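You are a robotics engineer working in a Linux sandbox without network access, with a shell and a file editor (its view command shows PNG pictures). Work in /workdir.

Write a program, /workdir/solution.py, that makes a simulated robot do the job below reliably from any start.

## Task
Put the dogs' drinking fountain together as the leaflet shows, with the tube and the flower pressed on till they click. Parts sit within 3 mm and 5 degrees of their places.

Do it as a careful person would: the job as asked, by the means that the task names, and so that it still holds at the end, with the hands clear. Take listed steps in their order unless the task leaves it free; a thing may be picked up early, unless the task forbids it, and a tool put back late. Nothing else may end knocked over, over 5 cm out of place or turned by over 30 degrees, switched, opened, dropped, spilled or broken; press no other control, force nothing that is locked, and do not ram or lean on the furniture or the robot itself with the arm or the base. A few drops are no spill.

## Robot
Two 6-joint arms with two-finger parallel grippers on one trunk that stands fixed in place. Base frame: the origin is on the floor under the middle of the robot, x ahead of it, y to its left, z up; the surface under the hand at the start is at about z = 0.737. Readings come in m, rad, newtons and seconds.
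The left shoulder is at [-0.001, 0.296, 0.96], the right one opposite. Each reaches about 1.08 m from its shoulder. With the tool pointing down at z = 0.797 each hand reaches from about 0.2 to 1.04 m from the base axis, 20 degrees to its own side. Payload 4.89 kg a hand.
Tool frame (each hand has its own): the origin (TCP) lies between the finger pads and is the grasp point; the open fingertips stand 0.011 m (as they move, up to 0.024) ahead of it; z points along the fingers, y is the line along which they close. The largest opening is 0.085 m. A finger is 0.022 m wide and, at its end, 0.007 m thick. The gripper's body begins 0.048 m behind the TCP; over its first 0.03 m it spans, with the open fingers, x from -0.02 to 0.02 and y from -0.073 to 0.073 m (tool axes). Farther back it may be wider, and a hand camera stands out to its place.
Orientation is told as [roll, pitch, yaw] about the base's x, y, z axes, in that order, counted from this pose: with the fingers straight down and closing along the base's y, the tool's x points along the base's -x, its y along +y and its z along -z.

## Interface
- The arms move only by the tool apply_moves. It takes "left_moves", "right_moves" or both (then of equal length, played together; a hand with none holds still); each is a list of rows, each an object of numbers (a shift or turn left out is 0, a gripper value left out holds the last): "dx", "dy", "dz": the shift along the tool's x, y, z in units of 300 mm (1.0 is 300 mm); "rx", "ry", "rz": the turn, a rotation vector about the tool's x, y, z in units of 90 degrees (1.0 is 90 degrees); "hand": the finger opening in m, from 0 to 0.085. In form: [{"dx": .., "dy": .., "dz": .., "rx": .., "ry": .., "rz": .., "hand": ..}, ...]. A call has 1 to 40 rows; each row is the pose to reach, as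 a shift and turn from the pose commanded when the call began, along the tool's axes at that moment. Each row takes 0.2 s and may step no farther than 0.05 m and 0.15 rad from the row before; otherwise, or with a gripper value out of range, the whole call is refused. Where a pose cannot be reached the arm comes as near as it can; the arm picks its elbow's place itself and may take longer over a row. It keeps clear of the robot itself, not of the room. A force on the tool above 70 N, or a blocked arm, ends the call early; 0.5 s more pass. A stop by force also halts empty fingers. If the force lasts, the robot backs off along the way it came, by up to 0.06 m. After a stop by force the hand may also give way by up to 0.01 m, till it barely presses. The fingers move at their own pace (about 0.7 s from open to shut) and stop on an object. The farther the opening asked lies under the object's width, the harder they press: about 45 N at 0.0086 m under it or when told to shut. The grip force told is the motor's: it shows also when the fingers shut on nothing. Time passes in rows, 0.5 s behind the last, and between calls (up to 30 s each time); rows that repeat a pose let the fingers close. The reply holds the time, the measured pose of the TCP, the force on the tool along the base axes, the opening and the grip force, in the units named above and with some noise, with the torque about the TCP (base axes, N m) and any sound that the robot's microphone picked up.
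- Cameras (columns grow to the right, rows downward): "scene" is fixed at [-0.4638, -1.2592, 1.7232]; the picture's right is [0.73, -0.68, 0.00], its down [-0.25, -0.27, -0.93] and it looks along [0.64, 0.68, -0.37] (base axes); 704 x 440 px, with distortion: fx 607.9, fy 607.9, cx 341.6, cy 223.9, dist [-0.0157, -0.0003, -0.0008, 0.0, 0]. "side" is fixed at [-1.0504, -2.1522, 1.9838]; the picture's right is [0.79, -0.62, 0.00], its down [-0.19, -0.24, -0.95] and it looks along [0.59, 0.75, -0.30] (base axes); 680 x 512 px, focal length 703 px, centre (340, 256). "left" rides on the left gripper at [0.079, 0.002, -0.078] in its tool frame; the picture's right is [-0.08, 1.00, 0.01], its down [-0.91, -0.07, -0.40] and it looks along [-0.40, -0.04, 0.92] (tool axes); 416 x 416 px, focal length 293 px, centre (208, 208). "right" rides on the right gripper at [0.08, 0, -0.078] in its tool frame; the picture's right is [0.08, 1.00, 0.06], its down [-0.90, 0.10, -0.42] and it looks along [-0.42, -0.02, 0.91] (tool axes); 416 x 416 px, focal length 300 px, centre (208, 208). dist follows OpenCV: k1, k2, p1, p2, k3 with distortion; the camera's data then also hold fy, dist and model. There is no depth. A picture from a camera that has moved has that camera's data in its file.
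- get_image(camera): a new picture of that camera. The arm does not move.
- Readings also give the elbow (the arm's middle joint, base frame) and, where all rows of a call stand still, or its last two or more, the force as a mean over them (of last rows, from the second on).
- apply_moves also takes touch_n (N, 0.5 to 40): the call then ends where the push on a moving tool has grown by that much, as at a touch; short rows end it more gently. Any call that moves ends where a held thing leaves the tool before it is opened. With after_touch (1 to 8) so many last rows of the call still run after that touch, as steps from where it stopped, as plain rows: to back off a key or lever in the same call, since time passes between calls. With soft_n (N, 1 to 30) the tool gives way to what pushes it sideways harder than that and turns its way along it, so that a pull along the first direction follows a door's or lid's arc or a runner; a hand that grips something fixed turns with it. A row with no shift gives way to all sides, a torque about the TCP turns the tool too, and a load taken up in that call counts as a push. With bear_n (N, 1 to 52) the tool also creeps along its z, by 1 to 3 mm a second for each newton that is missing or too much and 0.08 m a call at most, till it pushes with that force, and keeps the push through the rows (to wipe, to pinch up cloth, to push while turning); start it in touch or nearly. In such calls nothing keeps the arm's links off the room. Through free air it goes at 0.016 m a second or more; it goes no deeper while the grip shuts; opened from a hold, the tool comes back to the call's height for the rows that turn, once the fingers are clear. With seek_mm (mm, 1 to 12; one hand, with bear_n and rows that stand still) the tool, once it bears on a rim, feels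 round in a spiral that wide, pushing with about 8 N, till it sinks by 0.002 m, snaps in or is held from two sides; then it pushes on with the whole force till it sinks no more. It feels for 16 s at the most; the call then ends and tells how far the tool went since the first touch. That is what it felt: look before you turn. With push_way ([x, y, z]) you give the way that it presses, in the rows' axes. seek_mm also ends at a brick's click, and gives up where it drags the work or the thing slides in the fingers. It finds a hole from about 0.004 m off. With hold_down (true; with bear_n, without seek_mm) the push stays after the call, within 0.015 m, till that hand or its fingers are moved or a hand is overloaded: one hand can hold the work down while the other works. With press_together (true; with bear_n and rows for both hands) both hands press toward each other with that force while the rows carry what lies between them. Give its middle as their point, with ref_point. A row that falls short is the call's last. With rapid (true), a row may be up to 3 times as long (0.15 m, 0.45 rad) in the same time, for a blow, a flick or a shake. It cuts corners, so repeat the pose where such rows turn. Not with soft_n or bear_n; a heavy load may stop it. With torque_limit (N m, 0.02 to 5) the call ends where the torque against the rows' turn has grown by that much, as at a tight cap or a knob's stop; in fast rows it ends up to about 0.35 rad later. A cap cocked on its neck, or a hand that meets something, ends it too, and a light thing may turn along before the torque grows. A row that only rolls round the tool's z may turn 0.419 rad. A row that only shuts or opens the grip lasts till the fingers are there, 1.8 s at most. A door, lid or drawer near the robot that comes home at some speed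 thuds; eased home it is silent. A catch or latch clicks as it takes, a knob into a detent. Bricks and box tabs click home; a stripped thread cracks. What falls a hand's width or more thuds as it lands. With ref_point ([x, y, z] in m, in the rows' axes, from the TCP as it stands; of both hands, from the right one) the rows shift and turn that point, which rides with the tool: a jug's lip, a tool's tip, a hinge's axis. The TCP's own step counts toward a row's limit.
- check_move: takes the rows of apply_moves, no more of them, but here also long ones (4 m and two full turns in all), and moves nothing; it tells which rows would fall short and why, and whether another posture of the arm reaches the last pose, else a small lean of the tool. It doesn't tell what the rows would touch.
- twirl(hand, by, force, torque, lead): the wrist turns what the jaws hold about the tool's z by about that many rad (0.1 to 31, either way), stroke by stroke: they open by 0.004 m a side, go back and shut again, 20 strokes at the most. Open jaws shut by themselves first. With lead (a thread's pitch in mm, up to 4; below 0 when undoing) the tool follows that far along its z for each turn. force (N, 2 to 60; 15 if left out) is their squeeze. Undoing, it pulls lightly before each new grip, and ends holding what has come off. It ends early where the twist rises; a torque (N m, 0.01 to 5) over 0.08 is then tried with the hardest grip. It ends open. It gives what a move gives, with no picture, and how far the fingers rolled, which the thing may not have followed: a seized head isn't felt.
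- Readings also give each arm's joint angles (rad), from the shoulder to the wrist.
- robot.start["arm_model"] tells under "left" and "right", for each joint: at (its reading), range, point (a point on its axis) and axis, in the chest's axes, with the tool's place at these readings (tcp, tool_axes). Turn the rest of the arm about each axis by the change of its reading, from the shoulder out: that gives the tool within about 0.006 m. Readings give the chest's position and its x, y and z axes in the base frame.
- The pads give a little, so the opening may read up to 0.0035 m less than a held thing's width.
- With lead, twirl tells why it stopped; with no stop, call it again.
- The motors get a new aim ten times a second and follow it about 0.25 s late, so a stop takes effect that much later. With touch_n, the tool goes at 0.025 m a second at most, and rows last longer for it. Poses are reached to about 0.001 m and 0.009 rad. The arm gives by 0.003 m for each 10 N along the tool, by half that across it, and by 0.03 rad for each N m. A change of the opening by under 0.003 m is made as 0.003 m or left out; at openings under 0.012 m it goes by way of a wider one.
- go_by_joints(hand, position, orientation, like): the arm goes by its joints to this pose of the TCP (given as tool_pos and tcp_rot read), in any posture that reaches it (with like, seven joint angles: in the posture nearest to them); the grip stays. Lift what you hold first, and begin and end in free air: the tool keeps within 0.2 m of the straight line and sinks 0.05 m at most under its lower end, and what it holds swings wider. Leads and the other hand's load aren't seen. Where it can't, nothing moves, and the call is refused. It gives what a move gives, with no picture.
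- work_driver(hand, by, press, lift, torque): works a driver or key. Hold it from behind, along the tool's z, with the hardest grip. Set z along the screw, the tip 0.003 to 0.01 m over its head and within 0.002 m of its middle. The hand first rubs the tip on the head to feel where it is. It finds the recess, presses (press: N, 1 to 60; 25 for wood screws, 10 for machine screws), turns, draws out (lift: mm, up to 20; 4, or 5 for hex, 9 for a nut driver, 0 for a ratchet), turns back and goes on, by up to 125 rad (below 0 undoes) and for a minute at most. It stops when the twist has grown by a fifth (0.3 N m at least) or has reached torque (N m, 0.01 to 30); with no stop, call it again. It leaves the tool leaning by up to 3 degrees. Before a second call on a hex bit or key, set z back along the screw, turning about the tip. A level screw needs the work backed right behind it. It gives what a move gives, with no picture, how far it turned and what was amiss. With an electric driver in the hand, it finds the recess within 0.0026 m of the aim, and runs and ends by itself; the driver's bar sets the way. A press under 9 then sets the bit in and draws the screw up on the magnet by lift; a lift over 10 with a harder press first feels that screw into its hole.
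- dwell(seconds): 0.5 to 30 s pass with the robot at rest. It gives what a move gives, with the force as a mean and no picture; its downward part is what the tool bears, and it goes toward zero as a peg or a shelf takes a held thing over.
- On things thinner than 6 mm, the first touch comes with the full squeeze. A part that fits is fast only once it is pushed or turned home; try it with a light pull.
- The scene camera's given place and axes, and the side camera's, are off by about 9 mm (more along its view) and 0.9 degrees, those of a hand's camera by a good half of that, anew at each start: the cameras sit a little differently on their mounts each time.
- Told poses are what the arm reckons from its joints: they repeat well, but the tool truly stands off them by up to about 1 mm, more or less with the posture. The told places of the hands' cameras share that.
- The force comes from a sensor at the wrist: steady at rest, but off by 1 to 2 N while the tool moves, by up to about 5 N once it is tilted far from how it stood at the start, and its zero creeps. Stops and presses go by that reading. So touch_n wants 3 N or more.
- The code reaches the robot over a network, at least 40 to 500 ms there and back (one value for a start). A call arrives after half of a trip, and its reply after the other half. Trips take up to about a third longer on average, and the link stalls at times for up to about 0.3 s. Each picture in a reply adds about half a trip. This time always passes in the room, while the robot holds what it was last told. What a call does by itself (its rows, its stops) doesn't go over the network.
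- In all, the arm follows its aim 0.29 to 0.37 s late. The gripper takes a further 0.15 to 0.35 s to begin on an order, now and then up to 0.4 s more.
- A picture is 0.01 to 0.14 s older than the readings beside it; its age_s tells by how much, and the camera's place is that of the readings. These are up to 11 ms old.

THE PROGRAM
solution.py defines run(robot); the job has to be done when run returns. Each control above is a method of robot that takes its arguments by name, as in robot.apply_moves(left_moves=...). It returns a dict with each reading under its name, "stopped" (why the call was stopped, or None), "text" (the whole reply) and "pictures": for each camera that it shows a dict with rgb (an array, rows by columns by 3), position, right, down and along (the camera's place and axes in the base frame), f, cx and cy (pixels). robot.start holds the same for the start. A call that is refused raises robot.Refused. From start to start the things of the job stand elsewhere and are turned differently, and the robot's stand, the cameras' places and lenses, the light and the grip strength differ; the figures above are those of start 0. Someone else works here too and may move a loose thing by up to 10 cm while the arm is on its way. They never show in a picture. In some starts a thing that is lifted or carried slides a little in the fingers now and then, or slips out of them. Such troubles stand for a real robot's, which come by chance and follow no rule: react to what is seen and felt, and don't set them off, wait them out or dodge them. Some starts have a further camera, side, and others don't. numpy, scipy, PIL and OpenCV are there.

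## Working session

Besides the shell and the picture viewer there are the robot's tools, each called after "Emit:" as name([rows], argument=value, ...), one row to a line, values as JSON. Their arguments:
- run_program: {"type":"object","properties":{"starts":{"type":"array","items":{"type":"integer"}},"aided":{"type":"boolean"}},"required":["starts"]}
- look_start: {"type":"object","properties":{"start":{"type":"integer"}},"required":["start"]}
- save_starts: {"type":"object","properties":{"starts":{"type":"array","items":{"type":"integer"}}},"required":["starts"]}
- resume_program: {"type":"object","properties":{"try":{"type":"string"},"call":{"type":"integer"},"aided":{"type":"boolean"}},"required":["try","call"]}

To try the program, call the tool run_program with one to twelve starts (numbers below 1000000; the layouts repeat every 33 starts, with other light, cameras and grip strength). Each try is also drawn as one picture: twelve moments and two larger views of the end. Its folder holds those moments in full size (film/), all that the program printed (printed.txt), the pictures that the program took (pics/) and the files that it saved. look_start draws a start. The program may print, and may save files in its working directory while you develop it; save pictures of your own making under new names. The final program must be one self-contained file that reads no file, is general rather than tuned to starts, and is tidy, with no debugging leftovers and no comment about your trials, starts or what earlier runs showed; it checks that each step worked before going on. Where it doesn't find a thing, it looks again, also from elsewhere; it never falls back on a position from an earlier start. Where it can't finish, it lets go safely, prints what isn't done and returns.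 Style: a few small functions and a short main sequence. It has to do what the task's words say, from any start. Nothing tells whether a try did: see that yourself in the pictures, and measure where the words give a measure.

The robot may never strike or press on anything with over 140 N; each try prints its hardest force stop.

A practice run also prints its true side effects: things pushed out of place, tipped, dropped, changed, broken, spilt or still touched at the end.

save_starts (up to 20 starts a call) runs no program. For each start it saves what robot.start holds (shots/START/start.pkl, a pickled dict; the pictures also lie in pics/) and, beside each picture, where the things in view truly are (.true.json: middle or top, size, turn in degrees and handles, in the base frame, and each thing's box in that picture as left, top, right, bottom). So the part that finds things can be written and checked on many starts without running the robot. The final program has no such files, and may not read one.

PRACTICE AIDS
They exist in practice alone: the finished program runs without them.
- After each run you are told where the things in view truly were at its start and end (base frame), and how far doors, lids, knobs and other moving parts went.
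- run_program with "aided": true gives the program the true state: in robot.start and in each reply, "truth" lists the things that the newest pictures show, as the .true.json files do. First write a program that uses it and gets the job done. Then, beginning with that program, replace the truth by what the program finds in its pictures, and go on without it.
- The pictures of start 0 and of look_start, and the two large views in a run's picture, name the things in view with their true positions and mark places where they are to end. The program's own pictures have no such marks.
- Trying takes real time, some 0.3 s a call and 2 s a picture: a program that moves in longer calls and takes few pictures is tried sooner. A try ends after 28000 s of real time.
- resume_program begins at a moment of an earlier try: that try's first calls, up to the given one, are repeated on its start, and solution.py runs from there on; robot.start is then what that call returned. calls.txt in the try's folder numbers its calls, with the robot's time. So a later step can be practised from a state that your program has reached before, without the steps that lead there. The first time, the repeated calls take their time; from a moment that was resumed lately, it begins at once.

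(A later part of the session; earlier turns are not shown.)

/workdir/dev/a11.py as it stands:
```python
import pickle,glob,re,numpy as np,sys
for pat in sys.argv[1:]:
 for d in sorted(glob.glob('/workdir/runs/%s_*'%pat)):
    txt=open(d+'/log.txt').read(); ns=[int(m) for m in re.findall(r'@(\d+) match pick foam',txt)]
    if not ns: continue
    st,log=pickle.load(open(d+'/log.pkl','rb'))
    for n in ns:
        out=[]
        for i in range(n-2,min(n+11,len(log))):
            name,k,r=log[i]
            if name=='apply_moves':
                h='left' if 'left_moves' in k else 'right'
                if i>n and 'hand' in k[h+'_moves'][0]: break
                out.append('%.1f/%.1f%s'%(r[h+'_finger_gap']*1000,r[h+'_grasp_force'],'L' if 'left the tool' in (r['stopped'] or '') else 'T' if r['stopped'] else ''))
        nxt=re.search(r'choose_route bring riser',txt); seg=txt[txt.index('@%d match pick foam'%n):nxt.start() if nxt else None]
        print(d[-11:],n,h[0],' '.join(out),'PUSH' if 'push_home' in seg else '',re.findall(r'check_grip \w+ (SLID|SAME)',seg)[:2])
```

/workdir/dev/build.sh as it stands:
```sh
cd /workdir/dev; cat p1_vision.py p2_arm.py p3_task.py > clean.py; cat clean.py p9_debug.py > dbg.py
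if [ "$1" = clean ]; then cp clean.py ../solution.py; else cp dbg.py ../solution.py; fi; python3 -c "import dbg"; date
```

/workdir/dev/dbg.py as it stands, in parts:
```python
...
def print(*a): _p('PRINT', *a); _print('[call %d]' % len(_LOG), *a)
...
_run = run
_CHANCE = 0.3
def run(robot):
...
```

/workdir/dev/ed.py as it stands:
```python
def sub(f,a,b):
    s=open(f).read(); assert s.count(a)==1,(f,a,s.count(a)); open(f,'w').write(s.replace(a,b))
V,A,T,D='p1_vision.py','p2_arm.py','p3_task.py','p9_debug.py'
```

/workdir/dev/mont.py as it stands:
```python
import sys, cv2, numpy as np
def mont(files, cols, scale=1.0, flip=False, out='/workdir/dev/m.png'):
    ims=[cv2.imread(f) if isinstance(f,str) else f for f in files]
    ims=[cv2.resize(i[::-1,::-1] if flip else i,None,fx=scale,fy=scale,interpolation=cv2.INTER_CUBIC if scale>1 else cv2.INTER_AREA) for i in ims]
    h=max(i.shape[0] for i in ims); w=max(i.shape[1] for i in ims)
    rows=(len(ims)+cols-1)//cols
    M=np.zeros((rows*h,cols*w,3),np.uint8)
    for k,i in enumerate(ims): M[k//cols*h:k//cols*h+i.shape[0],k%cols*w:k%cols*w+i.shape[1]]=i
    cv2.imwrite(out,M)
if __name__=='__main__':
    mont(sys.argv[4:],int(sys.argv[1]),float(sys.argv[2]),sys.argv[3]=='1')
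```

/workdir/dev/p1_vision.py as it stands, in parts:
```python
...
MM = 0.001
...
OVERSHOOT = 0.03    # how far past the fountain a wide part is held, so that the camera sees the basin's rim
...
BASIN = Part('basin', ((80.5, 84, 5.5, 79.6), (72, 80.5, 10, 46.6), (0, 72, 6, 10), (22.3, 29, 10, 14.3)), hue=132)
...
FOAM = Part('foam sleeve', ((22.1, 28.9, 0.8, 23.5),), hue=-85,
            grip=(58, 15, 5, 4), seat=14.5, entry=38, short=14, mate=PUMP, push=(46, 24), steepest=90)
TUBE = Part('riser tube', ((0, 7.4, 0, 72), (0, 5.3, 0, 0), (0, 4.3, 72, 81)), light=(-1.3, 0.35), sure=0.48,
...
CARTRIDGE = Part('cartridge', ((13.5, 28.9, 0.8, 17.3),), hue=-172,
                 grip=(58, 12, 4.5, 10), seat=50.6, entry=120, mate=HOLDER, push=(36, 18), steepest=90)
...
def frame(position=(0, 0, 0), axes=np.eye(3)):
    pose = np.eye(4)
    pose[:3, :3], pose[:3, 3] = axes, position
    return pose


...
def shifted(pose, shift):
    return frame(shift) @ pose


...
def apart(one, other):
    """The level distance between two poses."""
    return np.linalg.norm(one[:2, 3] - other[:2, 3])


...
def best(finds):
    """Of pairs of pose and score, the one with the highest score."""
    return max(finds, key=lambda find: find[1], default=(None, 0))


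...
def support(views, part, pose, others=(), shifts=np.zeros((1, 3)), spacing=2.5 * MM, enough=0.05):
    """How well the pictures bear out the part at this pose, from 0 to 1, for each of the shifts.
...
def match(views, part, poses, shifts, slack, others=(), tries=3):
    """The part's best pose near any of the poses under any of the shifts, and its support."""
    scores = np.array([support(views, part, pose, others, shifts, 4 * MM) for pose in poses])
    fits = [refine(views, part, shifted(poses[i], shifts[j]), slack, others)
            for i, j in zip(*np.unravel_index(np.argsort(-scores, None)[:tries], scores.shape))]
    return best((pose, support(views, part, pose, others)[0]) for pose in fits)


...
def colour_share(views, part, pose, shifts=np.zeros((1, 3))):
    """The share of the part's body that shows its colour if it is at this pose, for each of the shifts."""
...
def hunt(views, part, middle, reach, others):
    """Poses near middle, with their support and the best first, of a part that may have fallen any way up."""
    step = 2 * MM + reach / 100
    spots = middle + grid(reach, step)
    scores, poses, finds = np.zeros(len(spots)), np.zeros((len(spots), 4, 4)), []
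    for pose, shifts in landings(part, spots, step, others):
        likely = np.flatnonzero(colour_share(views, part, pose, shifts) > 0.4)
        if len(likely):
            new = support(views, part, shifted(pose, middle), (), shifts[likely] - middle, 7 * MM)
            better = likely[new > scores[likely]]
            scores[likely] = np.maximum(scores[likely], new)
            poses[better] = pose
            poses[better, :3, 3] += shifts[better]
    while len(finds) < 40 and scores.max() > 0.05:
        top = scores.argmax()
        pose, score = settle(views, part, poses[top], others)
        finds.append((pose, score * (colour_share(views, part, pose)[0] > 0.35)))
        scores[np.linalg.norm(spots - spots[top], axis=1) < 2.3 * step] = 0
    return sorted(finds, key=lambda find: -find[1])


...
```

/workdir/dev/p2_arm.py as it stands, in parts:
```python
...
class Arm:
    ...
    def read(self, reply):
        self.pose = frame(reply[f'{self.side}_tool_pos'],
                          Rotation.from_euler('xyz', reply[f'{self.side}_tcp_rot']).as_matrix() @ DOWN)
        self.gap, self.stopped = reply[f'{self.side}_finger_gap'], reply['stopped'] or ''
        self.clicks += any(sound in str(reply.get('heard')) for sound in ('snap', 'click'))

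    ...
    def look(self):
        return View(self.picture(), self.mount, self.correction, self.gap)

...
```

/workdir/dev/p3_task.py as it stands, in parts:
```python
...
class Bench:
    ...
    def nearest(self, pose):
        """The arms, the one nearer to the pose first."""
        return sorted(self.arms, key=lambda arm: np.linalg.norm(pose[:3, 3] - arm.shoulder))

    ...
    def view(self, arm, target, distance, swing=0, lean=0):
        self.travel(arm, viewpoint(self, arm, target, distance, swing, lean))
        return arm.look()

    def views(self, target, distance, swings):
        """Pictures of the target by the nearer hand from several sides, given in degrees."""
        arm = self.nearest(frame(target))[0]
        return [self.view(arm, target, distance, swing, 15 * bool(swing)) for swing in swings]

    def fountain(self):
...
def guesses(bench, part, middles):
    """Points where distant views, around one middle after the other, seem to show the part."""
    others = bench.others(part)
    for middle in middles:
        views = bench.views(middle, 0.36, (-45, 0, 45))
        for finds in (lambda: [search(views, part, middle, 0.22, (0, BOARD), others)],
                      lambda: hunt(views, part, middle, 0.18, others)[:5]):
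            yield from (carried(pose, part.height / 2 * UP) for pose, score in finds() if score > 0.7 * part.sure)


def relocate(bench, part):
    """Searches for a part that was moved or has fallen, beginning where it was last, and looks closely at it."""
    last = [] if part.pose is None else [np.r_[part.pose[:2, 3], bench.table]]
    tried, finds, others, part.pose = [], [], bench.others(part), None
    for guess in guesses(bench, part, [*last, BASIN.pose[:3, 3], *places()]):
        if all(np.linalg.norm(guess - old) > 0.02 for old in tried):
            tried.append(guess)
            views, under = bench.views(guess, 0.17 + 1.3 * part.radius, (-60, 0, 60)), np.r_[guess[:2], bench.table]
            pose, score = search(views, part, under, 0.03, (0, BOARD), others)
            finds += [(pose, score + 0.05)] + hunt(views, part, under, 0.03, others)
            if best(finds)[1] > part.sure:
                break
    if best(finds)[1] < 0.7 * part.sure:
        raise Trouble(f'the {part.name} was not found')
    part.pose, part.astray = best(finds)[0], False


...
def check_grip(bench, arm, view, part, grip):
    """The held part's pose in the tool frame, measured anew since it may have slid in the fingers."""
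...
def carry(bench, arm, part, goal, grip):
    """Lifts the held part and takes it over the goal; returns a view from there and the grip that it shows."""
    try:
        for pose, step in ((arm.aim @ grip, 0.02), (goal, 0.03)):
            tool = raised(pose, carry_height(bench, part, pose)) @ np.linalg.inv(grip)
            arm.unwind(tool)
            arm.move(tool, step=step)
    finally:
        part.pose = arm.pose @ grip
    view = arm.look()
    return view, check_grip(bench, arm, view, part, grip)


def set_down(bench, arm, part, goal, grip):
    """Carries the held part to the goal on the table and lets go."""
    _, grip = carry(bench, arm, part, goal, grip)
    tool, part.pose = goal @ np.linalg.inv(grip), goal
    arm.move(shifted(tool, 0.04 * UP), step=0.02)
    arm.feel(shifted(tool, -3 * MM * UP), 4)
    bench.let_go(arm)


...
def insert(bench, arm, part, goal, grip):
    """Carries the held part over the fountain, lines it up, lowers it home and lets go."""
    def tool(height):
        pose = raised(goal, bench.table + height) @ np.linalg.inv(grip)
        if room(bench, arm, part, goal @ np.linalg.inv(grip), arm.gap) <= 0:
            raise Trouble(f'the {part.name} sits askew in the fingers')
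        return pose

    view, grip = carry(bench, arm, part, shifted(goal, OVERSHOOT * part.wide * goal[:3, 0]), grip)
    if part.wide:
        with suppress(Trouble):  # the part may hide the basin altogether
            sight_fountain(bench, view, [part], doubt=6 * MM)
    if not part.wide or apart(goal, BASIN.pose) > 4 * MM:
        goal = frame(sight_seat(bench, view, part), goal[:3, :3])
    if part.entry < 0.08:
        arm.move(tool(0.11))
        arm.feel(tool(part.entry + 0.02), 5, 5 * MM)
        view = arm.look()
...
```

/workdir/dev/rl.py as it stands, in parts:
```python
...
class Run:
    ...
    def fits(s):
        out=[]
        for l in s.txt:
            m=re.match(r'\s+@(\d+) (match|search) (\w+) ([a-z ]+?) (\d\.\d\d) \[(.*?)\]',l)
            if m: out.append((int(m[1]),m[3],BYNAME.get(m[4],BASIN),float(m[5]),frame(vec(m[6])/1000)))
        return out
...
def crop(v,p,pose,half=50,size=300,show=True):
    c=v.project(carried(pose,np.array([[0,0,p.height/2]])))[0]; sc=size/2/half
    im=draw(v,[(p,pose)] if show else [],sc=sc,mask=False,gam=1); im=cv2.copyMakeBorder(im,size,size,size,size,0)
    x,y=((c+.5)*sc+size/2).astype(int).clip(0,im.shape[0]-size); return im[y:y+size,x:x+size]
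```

```bash
cd /workdir/dev && python3 - <<'E'
from ed import *
sub(V,"grip=(58, 15, 5, 4)","grip=(58, 15, 5, 5)")
sub(V,'''        finds.append((pose, score * (colour_share(views, part, pose)[0] > 0.35)))
''','''        slid = support(views, part, pose, others, np.outer((-12, -6, 6, 12), MM * pose[:3, 2])).mean()
        score = min(score, 0.2 + 2 * (score - slid))  # a mere straight edge would fit as well all along
        finds.append((pose, score * (colour_share(views, part, pose)[0] > 0.35)))
''')
sub(T,"in finds() if score > 0.7 * part.sure)","in finds() if score > 0.6 * part.sure)")
sub(T,"if best(finds)[1] < 0.7 * part.sure:","if best(finds)[1] < 0.8 * part.sure:")
sub(T,'''        """Pictures of the target by the nearer hand from several sides, given in degrees."""
        arm = self.nearest(frame(target))[0]
        return [self.view(arm, target, distance, swing, 15 * bool(swing)) for swing in swings]
''','''        """Pictures of the target by the nearer hand from several sides, given in degrees; steep ones in the basin."""
        arm, inside = self.nearest(frame(target))[0], apart(frame(target), BASIN.pose) < BASIN.radius
        return [self.view(arm, target, distance, swing, -10 if inside else 15 * bool(swing)) for swing in swings]
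''')
sub(T,'''    """Lifts the held part and takes it over the goal; returns a view from there and the grip that it shows."""''','''    """Lifts the held part and takes it over the goal; returns a view from there."""''')
sub(T,'''    view = arm.look()
    return view, check_grip(bench, arm, view, part, grip)
''','''    return arm.look()
''')
sub(T,'''    _, grip = carry(bench, arm, part, goal, grip)
''','''    view = carry(bench, arm, part, goal, grip)
    with suppress(Trouble):  # however it hangs now, it is best let go near the table
        grip = check_grip(bench, arm, view, part, grip)
''')
sub(T,'''    view, grip = carry(bench, arm, part, shifted(goal, OVERSHOOT * part.wide * goal[:3, 0]), grip)
''','''    view = carry(bench, arm, part, shifted(goal, OVERSHOOT * part.wide * goal[:3, 0]), grip)
    grip = check_grip(bench, arm, view, part, grip)
''')
sub(D,"_CHANCE = 0.3","_CHANCE = 0")
E
sh build.sh; cd ../runs; grep -h -B0 "match sight " 021_*/log.txt | python3 -c "
import sys,re,collections
D=collections.defaultdict(list)
L=[re.match(r'\s+@(\d+) match sight ([a-z ]+?) (-?\d\.\d\d)',l).groups() for l in sys.stdin]
prev=None;k=0;ln=-9
for n,p,s in L:
    n=int(n)
    if n==ln: continue
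    k=k+1 if n==ln+2 else 0; ln=n
    D[p,k].append(float(s))
for k in sorted(D): print(k,sorted(D[k])[:6],len(D[k]))
"
```

```text
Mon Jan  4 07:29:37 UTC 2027Traceback (most recent call last):
  File "<string>", line 4, in <module>
    L=[re.match(r'\s+@(\d+) match sight ([a-z ]+?) (-?\d\.\d\d)',l).groups() for l in sys.stdin]
       ^^^^^^^^^^^^^^^^^^^^^^^^^^^^^^^^^^^^^^^^^^^^^^^^^^^^^^^^^^^^^^^^^^^
AttributeError: 'NoneType' object has no attribute 'groups'
```

```bash
cd /workdir/dev; cat > sc.py <<'E'
import sys,re,collections,glob
D=collections.defaultdict(list)
for pat in sys.argv[1:]:
  for f in glob.glob('/workdir/runs/%s_*/log.txt'%pat):
    k=0;ln=-9
    for n,p,s in re.findall(r'@(\d+) match sight ([a-z ]+?) (-?\d\.\d\d)',open(f).read()):
        n=int(n)
        if n==ln: continue
        k=k+1 if n==ln+2 else 0; ln=n
        D[p,k].append(float(s))
for k in sorted(D): print(k,sorted(D[k])[:8],len(D[k]))
E
python3 sc.py 021
```

```text
('cartridge', 0) [0.71, 0.74, 0.75, 0.76, 0.76, 0.76, 0.77, 0.77] 19
('cartridge', 1) [0.09, 0.66, 0.71, 0.71, 0.71, 0.72, 0.73, 0.73] 19
('cartridge', 2) [0.65, 0.68, 0.68, 0.68, 0.69, 0.69, 0.71, 0.71] 18
('drinking dish', 0) [0.17, 0.74, 0.74, 0.75, 0.77, 0.77, 0.78, 0.78] 15
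('drinking dish', 1) [0.66, 0.67, 0.67, 0.68, 0.71, 0.71, 0.73, 0.75] 14
('drinking dish', 2) [0.53, 0.57, 0.57, 0.57, 0.62, 0.64, 0.66, 0.68] 14
('filter holder', 0) [0.26, 0.68, 0.73, 0.74, 0.75, 0.75, 0.75, 0.75] 16
('filter holder', 1) [0.2, 0.67, 0.71, 0.71, 0.73, 0.74, 0.74, 0.75] 15
('filter holder', 2) [0.65, 0.67, 0.71, 0.72, 0.72, 0.72, 0.74, 0.75] 14
('flower', 0) [0.23, 0.69, 0.72, 0.73, 0.73, 0.74, 0.74, 0.74] 16
('flower', 1) [0.69, 0.72, 0.72, 0.72, 0.73, 0.73, 0.74, 0.75] 15
('flower', 2) [0.64, 0.67, 0.68, 0.68, 0.71, 0.71, 0.71, 0.71] 15
('foam sleeve', 0) [0.72, 0.72, 0.77, 0.77, 0.78, 0.78, 0.78, 0.79] 23
('foam sleeve', 1) [0.67, 0.71, 0.72, 0.74, 0.74, 0.75, 0.75, 0.75] 23
('foam sleeve', 2) [0.59, 0.65, 0.66, 0.66, 0.67, 0.69, 0.69, 0.7] 23
('pump', 0) [0.49, 0.54, 0.55, 0.56, 0.57, 0.58, 0.59, 0.6] 14
('pump', 1) [0.45, 0.53, 0.55, 0.55, 0.56, 0.58, 0.58, 0.6] 14
('pump', 2) [0.48, 0.5, 0.52, 0.54, 0.54, 0.57, 0.57, 0.58] 14
('riser tube', 0) [0.12, 0.17, 0.19, 0.22, 0.22, 0.33, 0.35, 0.44] 23
('riser tube', 1) [0.29, 0.35, 0.5, 0.5, 0.5, 0.52, 0.53, 0.53] 18
('riser tube', 2) [0.34, 0.57, 0.58, 0.59, 0.59, 0.59, 0.6, 0.61] 17
```

Emit:
run_program(starts=[33,43,44,45,46,47,48,50,51,52,53,54], aided=true)

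```text
start 33: the program ran to its end; ended at 366 s after 204 calls; force stops 0; side effects: none; picture: runs/022_start33/film.png
truly, at the start (base frame, m): fountain basin middle [0.839, -0.239, 0.775], turned -98.0 degrees; fountain pump middle [0.817, 0.03, 0.765], turned -174.0 degrees; foam sleeve middle [0.842, 0.139, 0.755], turned 84.0 degrees; filter holder middle [0.937, 0.063, 0.757], turned -175.0 degrees; carbon cartridge middle [0.694, -0.533, 0.752], turned 73.0 degrees; drinking dish middle [0.832, -0.474, 0.759], turned -107.0 degrees; riser tube middle [0.841, -0.6, 0.784], turned -127.0 degrees; flower spout middle [0.618, -0.371, 0.749], turned 145.0 degrees; pump parts board middle [0.917, 0.078, 0.741], turned -102.0 degrees; spout parts board middle [0.784, -0.487, 0.744], turned -108.0 degrees
truly, at the end (base frame, m): fountain basin middle [0.839, -0.239, 0.775], turned -99.0 degrees; fountain pump middle [0.84, -0.239, 0.763], turned 169.0 degrees; foam sleeve middle [0.839, -0.239, 0.762], turned 40.0 degrees; filter holder middle [0.839, -0.24, 0.796], turned 155.0 degrees; carbon cartridge middle [0.839, -0.239, 0.795], turned 87.0 degrees; drinking dish middle [0.839, -0.239, 0.824], turned -86.0 degrees; riser tube middle [0.84, -0.239, 0.814], turned -112.0 degrees; flower spout middle [0.84, -0.239, 0.859], turned 149.0 degrees
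[call 204] The fountain is complete.

start 43: the program ran to its end; ended at 370 s after 191 calls; force stops 0; side effects: none; picture: runs/022_start43/film.png
truly, at the start (base frame, m): fountain basin middle [0.842, -0.002, 0.783], turned -99.0 degrees; fountain pump middle [0.735, 0.183, 0.773], turned -57.0 degrees; foam sleeve middle [0.772, 0.354, 0.763], turned 67.0 degrees; filter holder middle [0.89, -0.238, 0.765], turned 3.0 degrees; carbon cartridge middle [0.56, -0.342, 0.752], turned -111.0 degrees; drinking dish middle [0.871, 0.25, 0.767], turned 119.0 degrees; riser tube middle [0.937, -0.364, 0.792], turned 148.0 degrees; flower spout middle [0.647, -0.227, 0.757], turned -71.0 degrees; spout parts board middle [0.855, -0.276, 0.752], turned -96.0 degrees
truly, at the end (base frame, m): fountain basin middle [0.843, -0.002, 0.783], turned -99.0 degrees; fountain pump middle [0.842, -0.002, 0.771], turned -56.0 degrees; foam sleeve middle [0.842, -0.002, 0.77], turned 54.0 degrees; filter holder middle [0.842, -0.002, 0.804], turned 19.0 degrees; carbon cartridge middle [0.842, -0.002, 0.803], turned -96.0 degrees; drinking dish middle [0.842, -0.001, 0.832], turned 103.0 degrees; riser tube middle [0.842, -0.002, 0.822], turned 162.0 degrees; flower spout middle [0.842, -0.002, 0.868], turned -90.0 degrees
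[call 191] The fountain is complete.

start 44: the program ran to its end; ended at 666 s after 300 calls; force stops 0; side effects: none; picture: runs/022_start44/film.png
truly, at the start (base frame, m): fountain basin middle [0.831, 0.183, 0.784], turned 97.0 degrees; fountain pump middle [0.676, 0.451, 0.774], turned -78.0 degrees; foam sleeve middle [0.658, 0.537, 0.764], turned -9.0 degrees; filter holder middle [0.786, 0.504, 0.766], turned -108.0 degrees; carbon cartridge middle [0.551, -0.102, 0.754], turned 30.0 degrees; drinking dish middle [0.883, -0.034, 0.768], turned 12.0 degrees; riser tube middle [0.92, -0.136, 0.793], turned 4.0 degrees; flower spout middle [0.671, -0.079, 0.758], turned 132.0 degrees; pump parts board middle [0.749, 0.483, 0.75], turned -74.0 degrees
truly, at the end (base frame, m): fountain basin middle [0.831, 0.183, 0.784], turned 97.0 degrees; fountain pump middle [0.832, 0.183, 0.772], turned -93.0 degrees; foam sleeve middle [0.832, 0.183, 0.771], turned -39.0 degrees; filter holder middle [0.832, 0.183, 0.805], turned -118.0 degrees; carbon cartridge middle [0.832, 0.183, 0.804], turned 52.0 degrees; drinking dish middle [0.832, 0.184, 0.833], turned 22.0 degrees; riser tube middle [0.832, 0.183, 0.824], turned 34.0 degrees; flower spout middle [0.832, 0.183, 0.869], turned 149.0 degrees
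[call 162] Trouble: stopped in row 5 (left hand): the held thing left the tool; the commanded pose is now the measured one
[call 193] Trouble: stopped in row 7 (left hand): the held thing left the tool; the commanded pose is now the measured one
[call 259] Trouble: the flower is not where it was
[call 300] The fountain is complete.

start 45: the program ran to its end; ended at 387 s after 189 calls; force stops 0; side effects: none; picture: runs/022_start45/film.png
truly, at the start (base frame, m): fountain basin middle [0.757, -0.181, 0.771], turned -106.0 degrees; fountain pump middle [0.757, -0.021, 0.761], turned -130.0 degrees; foam sleeve middle [0.753, 0.12, 0.751], turned 68.0 degrees; filter holder middle [0.774, -0.402, 0.753], turned 61.0 degrees; carbon cartridge middle [0.464, -0.335, 0.74], turned 176.0 degrees; drinking dish middle [0.864, 0.031, 0.755], turned 57.0 degrees; riser tube middle [0.791, -0.529, 0.78], turned -127.0 degrees; flower spout middle [0.571, -0.396, 0.745], turned 77.0 degrees; pump parts board middle [0.837, 0.053, 0.737], turned -96.0 degrees; spout parts board middle [0.752, -0.435, 0.74], turned -107.0 degrees
truly, at the end (base frame, m): fountain basin middle [0.757, -0.181, 0.771], turned -106.0 degrees; fountain pump middle [0.757, -0.181, 0.759], turned -129.0 degrees; foam sleeve middle [0.757, -0.181, 0.758], turned 50.0 degrees; filter holder middle [0.757, -0.181, 0.792], turned 92.0 degrees; carbon cartridge middle [0.757, -0.181, 0.791], turned -168.0 degrees; drinking dish middle [0.757, -0.181, 0.82], turned 57.0 degrees; riser tube middle [0.757, -0.181, 0.81], turned -96.0 degrees; flower spout middle [0.757, -0.181, 0.855], turned 90.0 degrees
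[call 189] The fountain is complete.

start 46: the program ran to its end; ended at 537 s after 254 calls; force stops 0; side effects: none; picture: runs/022_start46/film.png
truly, at the start (base frame, m): fountain basin middle [0.875, 0.024, 0.784], turned -3.0 degrees; fountain pump middle [0.693, 0.278, 0.774], turned -169.0 degrees; foam sleeve middle [0.709, 0.408, 0.764], turned 133.0 degrees; filter holder middle [0.814, 0.337, 0.766], turned 145.0 degrees; carbon cartridge middle [0.754, -0.295, 0.761], turned 165.0 degrees; drinking dish middle [0.843, -0.206, 0.768], turned 6.0 degrees; riser tube middle [0.888, -0.325, 0.793], turned -171.0 degrees; flower spout middle [0.628, -0.218, 0.758], turned -32.0 degrees; pump parts board middle [0.782, 0.324, 0.75], turned -91.0 degrees; spout parts board middle [0.826, -0.245, 0.753], turned -92.0 degrees
truly, at the end (base frame, m): fountain basin middle [0.875, 0.025, 0.784], turned -3.0 degrees; fountain pump middle [0.875, 0.025, 0.772], turned 175.0 degrees; foam sleeve middle [0.874, 0.025, 0.771], turned 100.0 degrees; filter holder middle [0.874, 0.025, 0.805], turned 117.0 degrees; carbon cartridge middle [0.874, 0.025, 0.804], turned 128.0 degrees; drinking dish middle [0.875, 0.025, 0.833], turned 38.0 degrees; riser tube middle [0.875, 0.025, 0.823], turned -106.0 degrees; flower spout middle [0.875, 0.025, 0.868], turned -31.0 degrees
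[call 95] Trouble: stopped in row 6 (right hand): the held thing left the tool; the commanded pose is now the measured one
[call 172] Trouble: stopped in row 5 (right hand): the held thing left the tool; the commanded pose is now the measured one
[call 254] The fountain is complete.

start 47: the program ran to its end; ended at 350 s after 189 calls; force stops 0; side effects: none; picture: runs/022_start47/film.png
truly, at the start (base frame, m): fountain basin middle [0.762, -0.154, 0.781], turned -90.0 degrees; fountain pump middle [0.767, 0.063, 0.771], turned -180.0 degrees; foam sleeve middle [0.786, 0.211, 0.761], turned 16.0 degrees; filter holder middle [0.832, -0.396, 0.763], turned -102.0 degrees; carbon cartridge middle [0.757, -0.488, 0.758], turned 112.0 degrees; drinking dish middle [0.881, 0.105, 0.765], turned -140.0 degrees; riser tube middle [0.907, -0.492, 0.79], turned -103.0 degrees; flower spout middle [0.621, -0.412, 0.755], turned -77.0 degrees; pump parts board middle [0.846, 0.111, 0.747], turned -99.0 degrees; spout parts board middle [0.81, -0.41, 0.75], turned -79.0 degrees
truly, at the end (base frame, m): fountain basin middle [0.763, -0.154, 0.781], turned -90.0 degrees; foam sleeve middle [0.763, -0.154, 0.768], turned -24.0 degrees; filter holder middle [0.763, -0.155, 0.802], turned -71.0 degrees; carbon cartridge middle [0.763, -0.154, 0.801], turned 140.0 degrees; drinking dish middle [0.763, -0.155, 0.83], turned -153.0 degrees; riser tube middle [0.763, -0.154, 0.82], turned -72.0 degrees; flower spout middle [0.763, -0.154, 0.865], turned -90.0 degrees
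truly, parts that move: pink gift box left inner wall turns from 90 (shut) to 0 (open) degrees: 0 at the start, 0 to 0 on the way, 0 at the end
[call 189] The fountain is complete.

start 48: the program ran to its end; ended at 377 s after 187 calls; force stops 0; side effects: none; picture: runs/022_start48/film.png
truly, at the start (base frame, m): fountain basin middle [0.725, -0.056, 0.788], turned 84.0 degrees; fountain pump middle [0.689, 0.187, 0.778], turned 47.0 degrees; foam sleeve middle [0.721, 0.305, 0.768], turned -5.0 degrees; filter holder middle [0.853, -0.236, 0.77], turned 50.0 degrees; carbon cartridge middle [0.672, -0.391, 0.757], turned -111.0 degrees; drinking dish middle [0.818, 0.175, 0.772], turned -144.0 degrees; riser tube middle [0.941, -0.338, 0.797], turned 62.0 degrees; flower spout middle [0.527, -0.257, 0.762], turned -70.0 degrees; pump parts board middle [0.781, 0.196, 0.754], turned -106.0 degrees; spout parts board middle [0.84, -0.266, 0.757], turned -68.0 degrees
truly, at the end (base frame, m): fountain basin middle [0.725, -0.056, 0.788], turned 84.0 degrees; fountain pump middle [0.725, -0.055, 0.776], turned 32.0 degrees; foam sleeve middle [0.725, -0.056, 0.775], turned -34.0 degrees; filter holder middle [0.724, -0.056, 0.809], turned 68.0 degrees; carbon cartridge middle [0.725, -0.056, 0.808], turned -80.0 degrees; drinking dish middle [0.724, -0.056, 0.837], turned -173.0 degrees; riser tube middle [0.725, -0.055, 0.827], turned 78.0 degrees; flower spout middle [0.725, -0.055, 0.872], turned -90.0 degrees
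[call 187] The fountain is complete.

start 50: the program ran to its end; ended at 364 s after 191 calls; force stops 0; side effects: none; picture: runs/022_start50/film.png
truly, at the start (base frame, m): fountain basin middle [0.823, 0.041, 0.784], turned -147.0 degrees; fountain pump middle [0.767, 0.202, 0.774], turned 173.0 degrees; foam sleeve middle [0.697, 0.334, 0.764], turned -20.0 degrees; filter holder middle [0.825, 0.341, 0.766], turned 7.0 degrees; carbon cartridge middle [0.659, -0.277, 0.753], turned 5.0 degrees; drinking dish middle [0.875, -0.171, 0.768], turned -126.0 degrees; riser tube middle [0.946, -0.283, 0.793], turned -81.0 degrees; flower spout middle [0.609, -0.155, 0.758], turned 86.0 degrees; spout parts board middle [0.859, -0.189, 0.753], turned -83.0 degrees; pump parts board middle [0.789, 0.336, 0.75], turned -55.0 degrees
truly, at the end (base frame, m): fountain basin middle [0.824, 0.041, 0.784], turned -147.0 degrees; fountain pump middle [0.824, 0.042, 0.772], turned 155.0 degrees; foam sleeve middle [0.823, 0.042, 0.771], turned -31.0 degrees; filter holder middle [0.824, 0.042, 0.805], turned -8.0 degrees; carbon cartridge middle [0.823, 0.042, 0.804], turned 21.0 degrees; drinking dish middle [0.824, 0.042, 0.833], turned -124.0 degrees; riser tube middle [0.824, 0.042, 0.823], turned -64.0 degrees; flower spout middle [0.824, 0.042, 0.868], turned 89.0 degrees
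[call 191] The fountain is complete.

start 51: the program ran to its end; ended at 339 s after 187 calls; force stops 0; side effects: none; picture: runs/022_start51/film.png
truly, at the start (base frame, m): fountain basin middle [0.762, -0.07, 0.778], turned -77.0 degrees; fountain pump middle [0.731, 0.193, 0.768], turned 80.0 degrees; foam sleeve middle [0.792, 0.271, 0.758], turned -33.0 degrees; filter holder middle [0.805, -0.287, 0.76], turned 8.0 degrees; carbon cartridge middle [0.693, -0.38, 0.755], turned -169.0 degrees; drinking dish middle [0.869, 0.171, 0.762], turned 54.0 degrees; riser tube middle [0.818, -0.435, 0.787], turned -17.0 degrees; flower spout middle [0.56, -0.29, 0.752], turned 175.0 degrees; spout parts board middle [0.763, -0.326, 0.747], turned -93.0 degrees; pump parts board middle [0.827, 0.169, 0.744], turned -119.0 degrees
truly, at the end (base frame, m): fountain basin middle [0.762, -0.07, 0.778], turned -77.0 degrees; fountain pump middle [0.762, -0.07, 0.766], turned 49.0 degrees; foam sleeve middle [0.762, -0.069, 0.765], turned -45.0 degrees; filter holder middle [0.763, -0.07, 0.799], turned 23.0 degrees; carbon cartridge middle [0.763, -0.07, 0.798], turned -139.0 degrees; drinking dish middle [0.763, -0.07, 0.827], turned 38.0 degrees; riser tube middle [0.762, -0.07, 0.817], turned 14.0 degrees; flower spout middle [0.762, -0.07, 0.863], turned 150.0 degrees
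[call 187] The fountain is complete.

start 52: the program ran to its end; ended at 365 s after 204 calls; force stops 0; side effects: none; picture: runs/022_start52/film.png
truly, at the start (base frame, m): fountain basin middle [0.843, 0.217, 0.777], turned -100.0 degrees; fountain pump middle [0.678, 0.414, 0.767], turned 103.0 degrees; foam sleeve middle [0.692, 0.541, 0.757], turned -32.0 degrees; filter holder middle [0.793, 0.46, 0.759], turned -10.0 degrees; carbon cartridge middle [0.594, -0.062, 0.746], turned -169.0 degrees; drinking dish middle [0.855, -0.048, 0.761], turned 155.0 degrees; riser tube middle [0.952, -0.127, 0.786], turned -142.0 degrees; flower spout middle [0.728, -0.046, 0.759], turned -87.0 degrees; pump parts board middle [0.765, 0.466, 0.743], turned -87.0 degrees
truly, at the end (base frame, m): fountain basin middle [0.844, 0.217, 0.777], turned -101.0 degrees; foam sleeve middle [0.844, 0.217, 0.764], turned -46.0 degrees; filter holder middle [0.843, 0.217, 0.798], turned -21.0 degrees; carbon cartridge middle [0.844, 0.217, 0.797], turned -138.0 degrees; drinking dish middle [0.843, 0.218, 0.826], turned 174.0 degrees; riser tube middle [0.844, 0.218, 0.816], turned -108.0 degrees; flower spout middle [0.844, 0.218, 0.861], turned -91.0 degrees
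[call 204] The fountain is complete.

start 53: the program ran to its end; ended at 376 s after 194 calls; force stops 0; side effects: none; picture: runs/022_start53/film.png
truly, at the start (base frame, m): fountain basin middle [0.805, 0.055, 0.781], turned -87.0 degrees; fountain pump middle [0.699, 0.215, 0.771], turned 59.0 degrees; foam sleeve middle [0.691, 0.319, 0.761], turned -134.0 degrees; filter holder middle [0.819, 0.313, 0.763], turned 106.0 degrees; carbon cartridge middle [0.639, -0.229, 0.75], turned 34.0 degrees; drinking dish middle [0.845, -0.17, 0.765], turned 89.0 degrees; riser tube middle [0.911, -0.273, 0.79], turned -88.0 degrees; flower spout middle [0.659, -0.326, 0.755], turned 67.0 degrees; spout parts board middle [0.834, -0.194, 0.75], turned -75.0 degrees; pump parts board middle [0.779, 0.303, 0.747], turned -85.0 degrees
truly, at the end (base frame, m): fountain basin middle [0.805, 0.055, 0.781], turned -87.0 degrees; fountain pump middle [0.806, 0.055, 0.769], turned 43.0 degrees; filter holder middle [0.806, 0.055, 0.802], turned 91.0 degrees; carbon cartridge middle [0.806, 0.054, 0.801], turned 58.0 degrees; drinking dish middle [0.806, 0.055, 0.83], turned 89.0 degrees; riser tube middle [0.806, 0.055, 0.82], turned -59.0 degrees; flower spout middle [0.806, 0.055, 0.865], turned 90.0 degrees
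[call 194] The fountain is complete.

start 54: the program ran to its end; ended at 377 s after 191 calls; force stops 0; side effects: none; picture: runs/022_start54/film.png
truly, at the start (base frame, m): fountain basin middle [0.72, -0.209, 0.785], turned -91.0 degrees; fountain pump middle [0.763, 0.003, 0.775], turned 169.0 degrees; foam sleeve middle [0.814, 0.107, 0.765], turned -12.0 degrees; filter holder middle [0.909, 0.018, 0.767], turned 80.0 degrees; carbon cartridge middle [0.67, -0.54, 0.762], turned 47.0 degrees; drinking dish middle [0.773, -0.429, 0.769], turned -7.0 degrees; riser tube middle [0.847, -0.55, 0.794], turned -61.0 degrees; flower spout middle [0.486, -0.452, 0.759], turned -177.0 degrees; spout parts board middle [0.751, -0.468, 0.754], turned -88.0 degrees
truly, at the end (base frame, m): fountain basin middle [0.72, -0.209, 0.785], turned -91.0 degrees; fountain pump middle [0.721, -0.209, 0.773], turned 153.0 degrees; foam sleeve middle [0.72, -0.209, 0.772], turned -26.0 degrees; filter holder middle [0.721, -0.21, 0.806], turned 69.0 degrees; carbon cartridge middle [0.721, -0.21, 0.805], turned 77.0 degrees; drinking dish middle [0.721, -0.21, 0.834], turned 9.0 degrees; riser tube middle [0.721, -0.209, 0.824], turned -46.0 degrees; flower spout middle [0.721, -0.209, 0.869], turned -149.0 degrees
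[call 191] The fountain is complete.
```

```bash
cd /workdir/dev; python3 a11.py 022; for s in 44 46; do grep -B3 -E "^#.*move<carry.*left the tool" ../runs/022_start$s/log.txt | sed 's/  */ /g' | cut -c1-140; grep "hunt relocate" ../runs/022_start$s/log.txt; done; grep -c snap ../runs/022_*/log.txt | tr '\n' ' '; cat > a8.py <<'E'
from rl import *
ims=[]
for name in ('020_start21','022_start33','022_start45'):
    r=Run(name); f=[f for f in r.fits() if f[1]=='seated' and f[2] is CARTRIDGE][0]; ims.append(crop(r.view(f[0]),CARTRIDGE,f[4],half=60,size=400,show=False))
    f=[f for f in r.fits() if f[1]=='pick' and f[2] is CARTRIDGE][-1]; ims.append(crop(r.view(f[0]),CARTRIDGE,f[4],half=100,size=400,show=False))
mont(ims[::2]+ims[1::2],3)
E
python3 a8.py
```

```text
022_start33 71 l 51.4/1.7 51.4/1.6 51.4/1.2 51.4/1.3 51.4/1.4T  ['SAME', 'SAME']
022_start33 89 r 53.6/1.6 53.6/1.1 53.6/1.6 53.6/1.7 53.6/1.5 53.6/1.4 56.7/20.2T  ['SAME', 'SAME']
022_start43 70 l 54.0/0.9 54.0/1.0 54.0/0.9 54.0/0.9 54.0/1.0 54.0/1.1 57.2/20.2 57.2/19.9  ['SAME', 'SAME']
022_start44 71 l 53.6/1.4 53.6/1.3 53.6/0.7 53.6/0.8 53.6/0.8 53.6/1.4 57.3/17.8T  ['SAME', 'SAME']
022_start45 71 l 53.2/0.9 53.2/0.7 53.2/1.4 53.2/0.9 53.2/0.8 53.2/1.2 56.7/11.4T 57.0/15.4 57.0/15.4  ['SAME', 'SAME']
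022_start46 70 l 53.7/1.2 53.7/0.9 53.7/0.9 53.7/1.3 53.7/1.2 53.7/1.2 57.2/13.1T 57.6/15.4 57.6/15.2  ['SLID', 'SAME']
022_start47 66 l 53.8/1.3 53.8/1.0 53.8/0.7 53.8/1.0 53.8/1.0 53.8/1.2 57.7/19.5 57.7/19.8  ['SAME', 'SAME']
022_start48 69 l 53.6/1.2 53.6/1.0 53.6/1.0 53.6/1.2 53.6/1.2 53.6/1.4 57.6/20.9T  ['SAME', 'SAME']
022_start50 71 l 53.6/1.5 53.6/1.0 53.6/1.1L 54.0/0.6 54.0/0.9 53.6/0.9 53.6/1.0 55.9/10.2T  ['SLID', 'SAME']
022_start51 69 l 52.8/1.7 52.8/1.1 52.8/1.3 52.8/1.5 52.8/1.7 52.8/1.4 55.9/12.5T  ['SAME', 'SAME']
022_start52 70 l 52.5/2.5 52.1/2.0 52.1/1.6 52.1/1.4 52.1/1.3 52.1/0.8 55.6/15.9T 56.1/15.7T  ['SAME', 'SAME']
022_start53 74 l 53.7/1.1 53.7/2.0 53.7/1.3 53.7/2.1 53.7/2.3 53.7/1.7 56.1/13.9T  ['SAME', 'SAME']
022_start54 65 l 53.6/1.2 53.9/1.4 53.6/0.9 53.6/0.9 53.6/0.6 53.6/1.1 57.7/15.3T  ['SAME', 'SAME']
#159 344s l feel<pick<bring [ 552.9 -102.1 769.2] [ 0.1 0.2 -31.3] F [-0.5 0. 0.2] gap 76.4 0N {'touch_n': 5} 
#160 346s l set_gap<pick<bring [ 552.9 -102.2 769.3] [ 0.1 0.1 -31.3] F [-0.5 0.1 0.1] gap 55.7 37N 
 @161 match pick cartridge 0.70 [ 552.2 -102.1 744.9] tilt 0.0 err [ 1.2 -0.1 -0.1] ttilt 0
#162 349s l move<carry [ 552.5 -102. 861.5] [ 0. -0.1 -31.3] F [-1.1 0.7 -0.4] gap 48.3 0N stopped in row 5 (left hand): the held thing left
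--
#190 417s l feel<pick<bring [553.1 -98.8 769.1] [ 0. 0. -77.3] F [-0.6 0.5 0.2] gap 76.4 0N {'touch_n': 5} 
#191 419s l set_gap<pick<bring [553.1 -98.8 769.2] [ 0. 0.1 -77.3] F [-0.6 0.5 0.3] gap 55.9 42N 
 @192 match pick cartridge 0.74 [552.5 -98.4 744.9] tilt 0.0 err [ 0.5 -0.4 -0.1] ttilt 0
#193 422s l move<carry [552.8 -98.5 896.3] [ 0.1 -0.1 -77.3] F [-0.9 0.3 0. ] gap 48.8 0N stopped in row 7 (left hand): the held thing left 
   @181 hunt relocate cartridge 0.88 [552.5 -97.9 745.2] tilt 1.5 err [-0.2  0.   0.2] ttilt 0
   @212 hunt relocate cartridge 0.89 [552.3 -98.1 745.1] tilt 0.7 err [ 0.4 -0.2  0.1] ttilt 0
   @279 hunt relocate flower 0.82 [647.4  18.  745. ] tilt 0.4 err [0.3 0.  1. ] ttilt 0
#92 192s r feel<pick<bring [ 886.2 -325.6 819.4] [ 0.2 -9.8 0.1] F [ 0. -0.1 -0.2] gap 33.2 0N {'touch_n': 5} 
#93 194s r set_gap<pick<bring [ 886.2 -325.6 819.6] [ 0.2 -9.9 0.1] F [ 0.2 -0.3 0.3] gap 14.7 42N 
 @94 match pick riser tube 0.49 [ 887.2 -327. 752.9] tilt 0.0 err [-0.8 -2. 0.9] ttilt 1
#95 196s r move<carry [ 886.1 -325.6 921.1] [ 0.2 -9.9 0.1] F [-0.4 -0.2 -0.7] gap 0.0 32N stopped in row 6 (right hand): the held thing lef
--
#169 362s r feel<pick<bring [ 752.2 -296.8 777.1] [ 0. -9.9 15.4] F [-0.6 -0.2 -0.7] gap 76.3 0N {'touch_n': 5} 
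#170 365s r set_gap<pick<bring [ 752.1 -296.9 777.1] [ 0. -9.9 15.4] F [-0.6 0. -0.6] gap 56.1 33N 
 @171 match pick cartridge 0.66 [ 755.2 -297.4 752.9] tilt 0.0 err [ 0.2 -1.4 0.9] ttilt 0
#172 367s r move<carry [ 752. -297.1 863. ] [ 0. -10. 15.4] F [-1. -0.1 -1.2] gap 48.4 0N stopped in row 5 (right hand): the held thing left
   @115 hunt relocate riser tube 0.59 [ 886.8 -327.1  752. ] tilt 0.2 err [-0.1 -2.   0. ] ttilt 0
   @192 hunt relocate cartridge 0.88 [ 750.4 -290.7  753.1] tilt 1.4 err [-0.4 -0.8  1.1] ttilt 0
../runs/022_start33/log.txt:2 ../runs/022_start43/log.txt:2 ../runs/022_start44/log.txt:2 ../runs/022_start45/log.txt:2 ../runs/022_start46/log.txt:2 ../runs/022_start47/log.txt:2 ../runs/022_start48/log.txt:2 ../runs/022_start50/log.txt:2 ../runs/022_start51/log.txt:2 ../runs/022_start52/log.txt:2 ../runs/022_start53/log.txt:2 ../runs/022_start54/log.txt:2 
```

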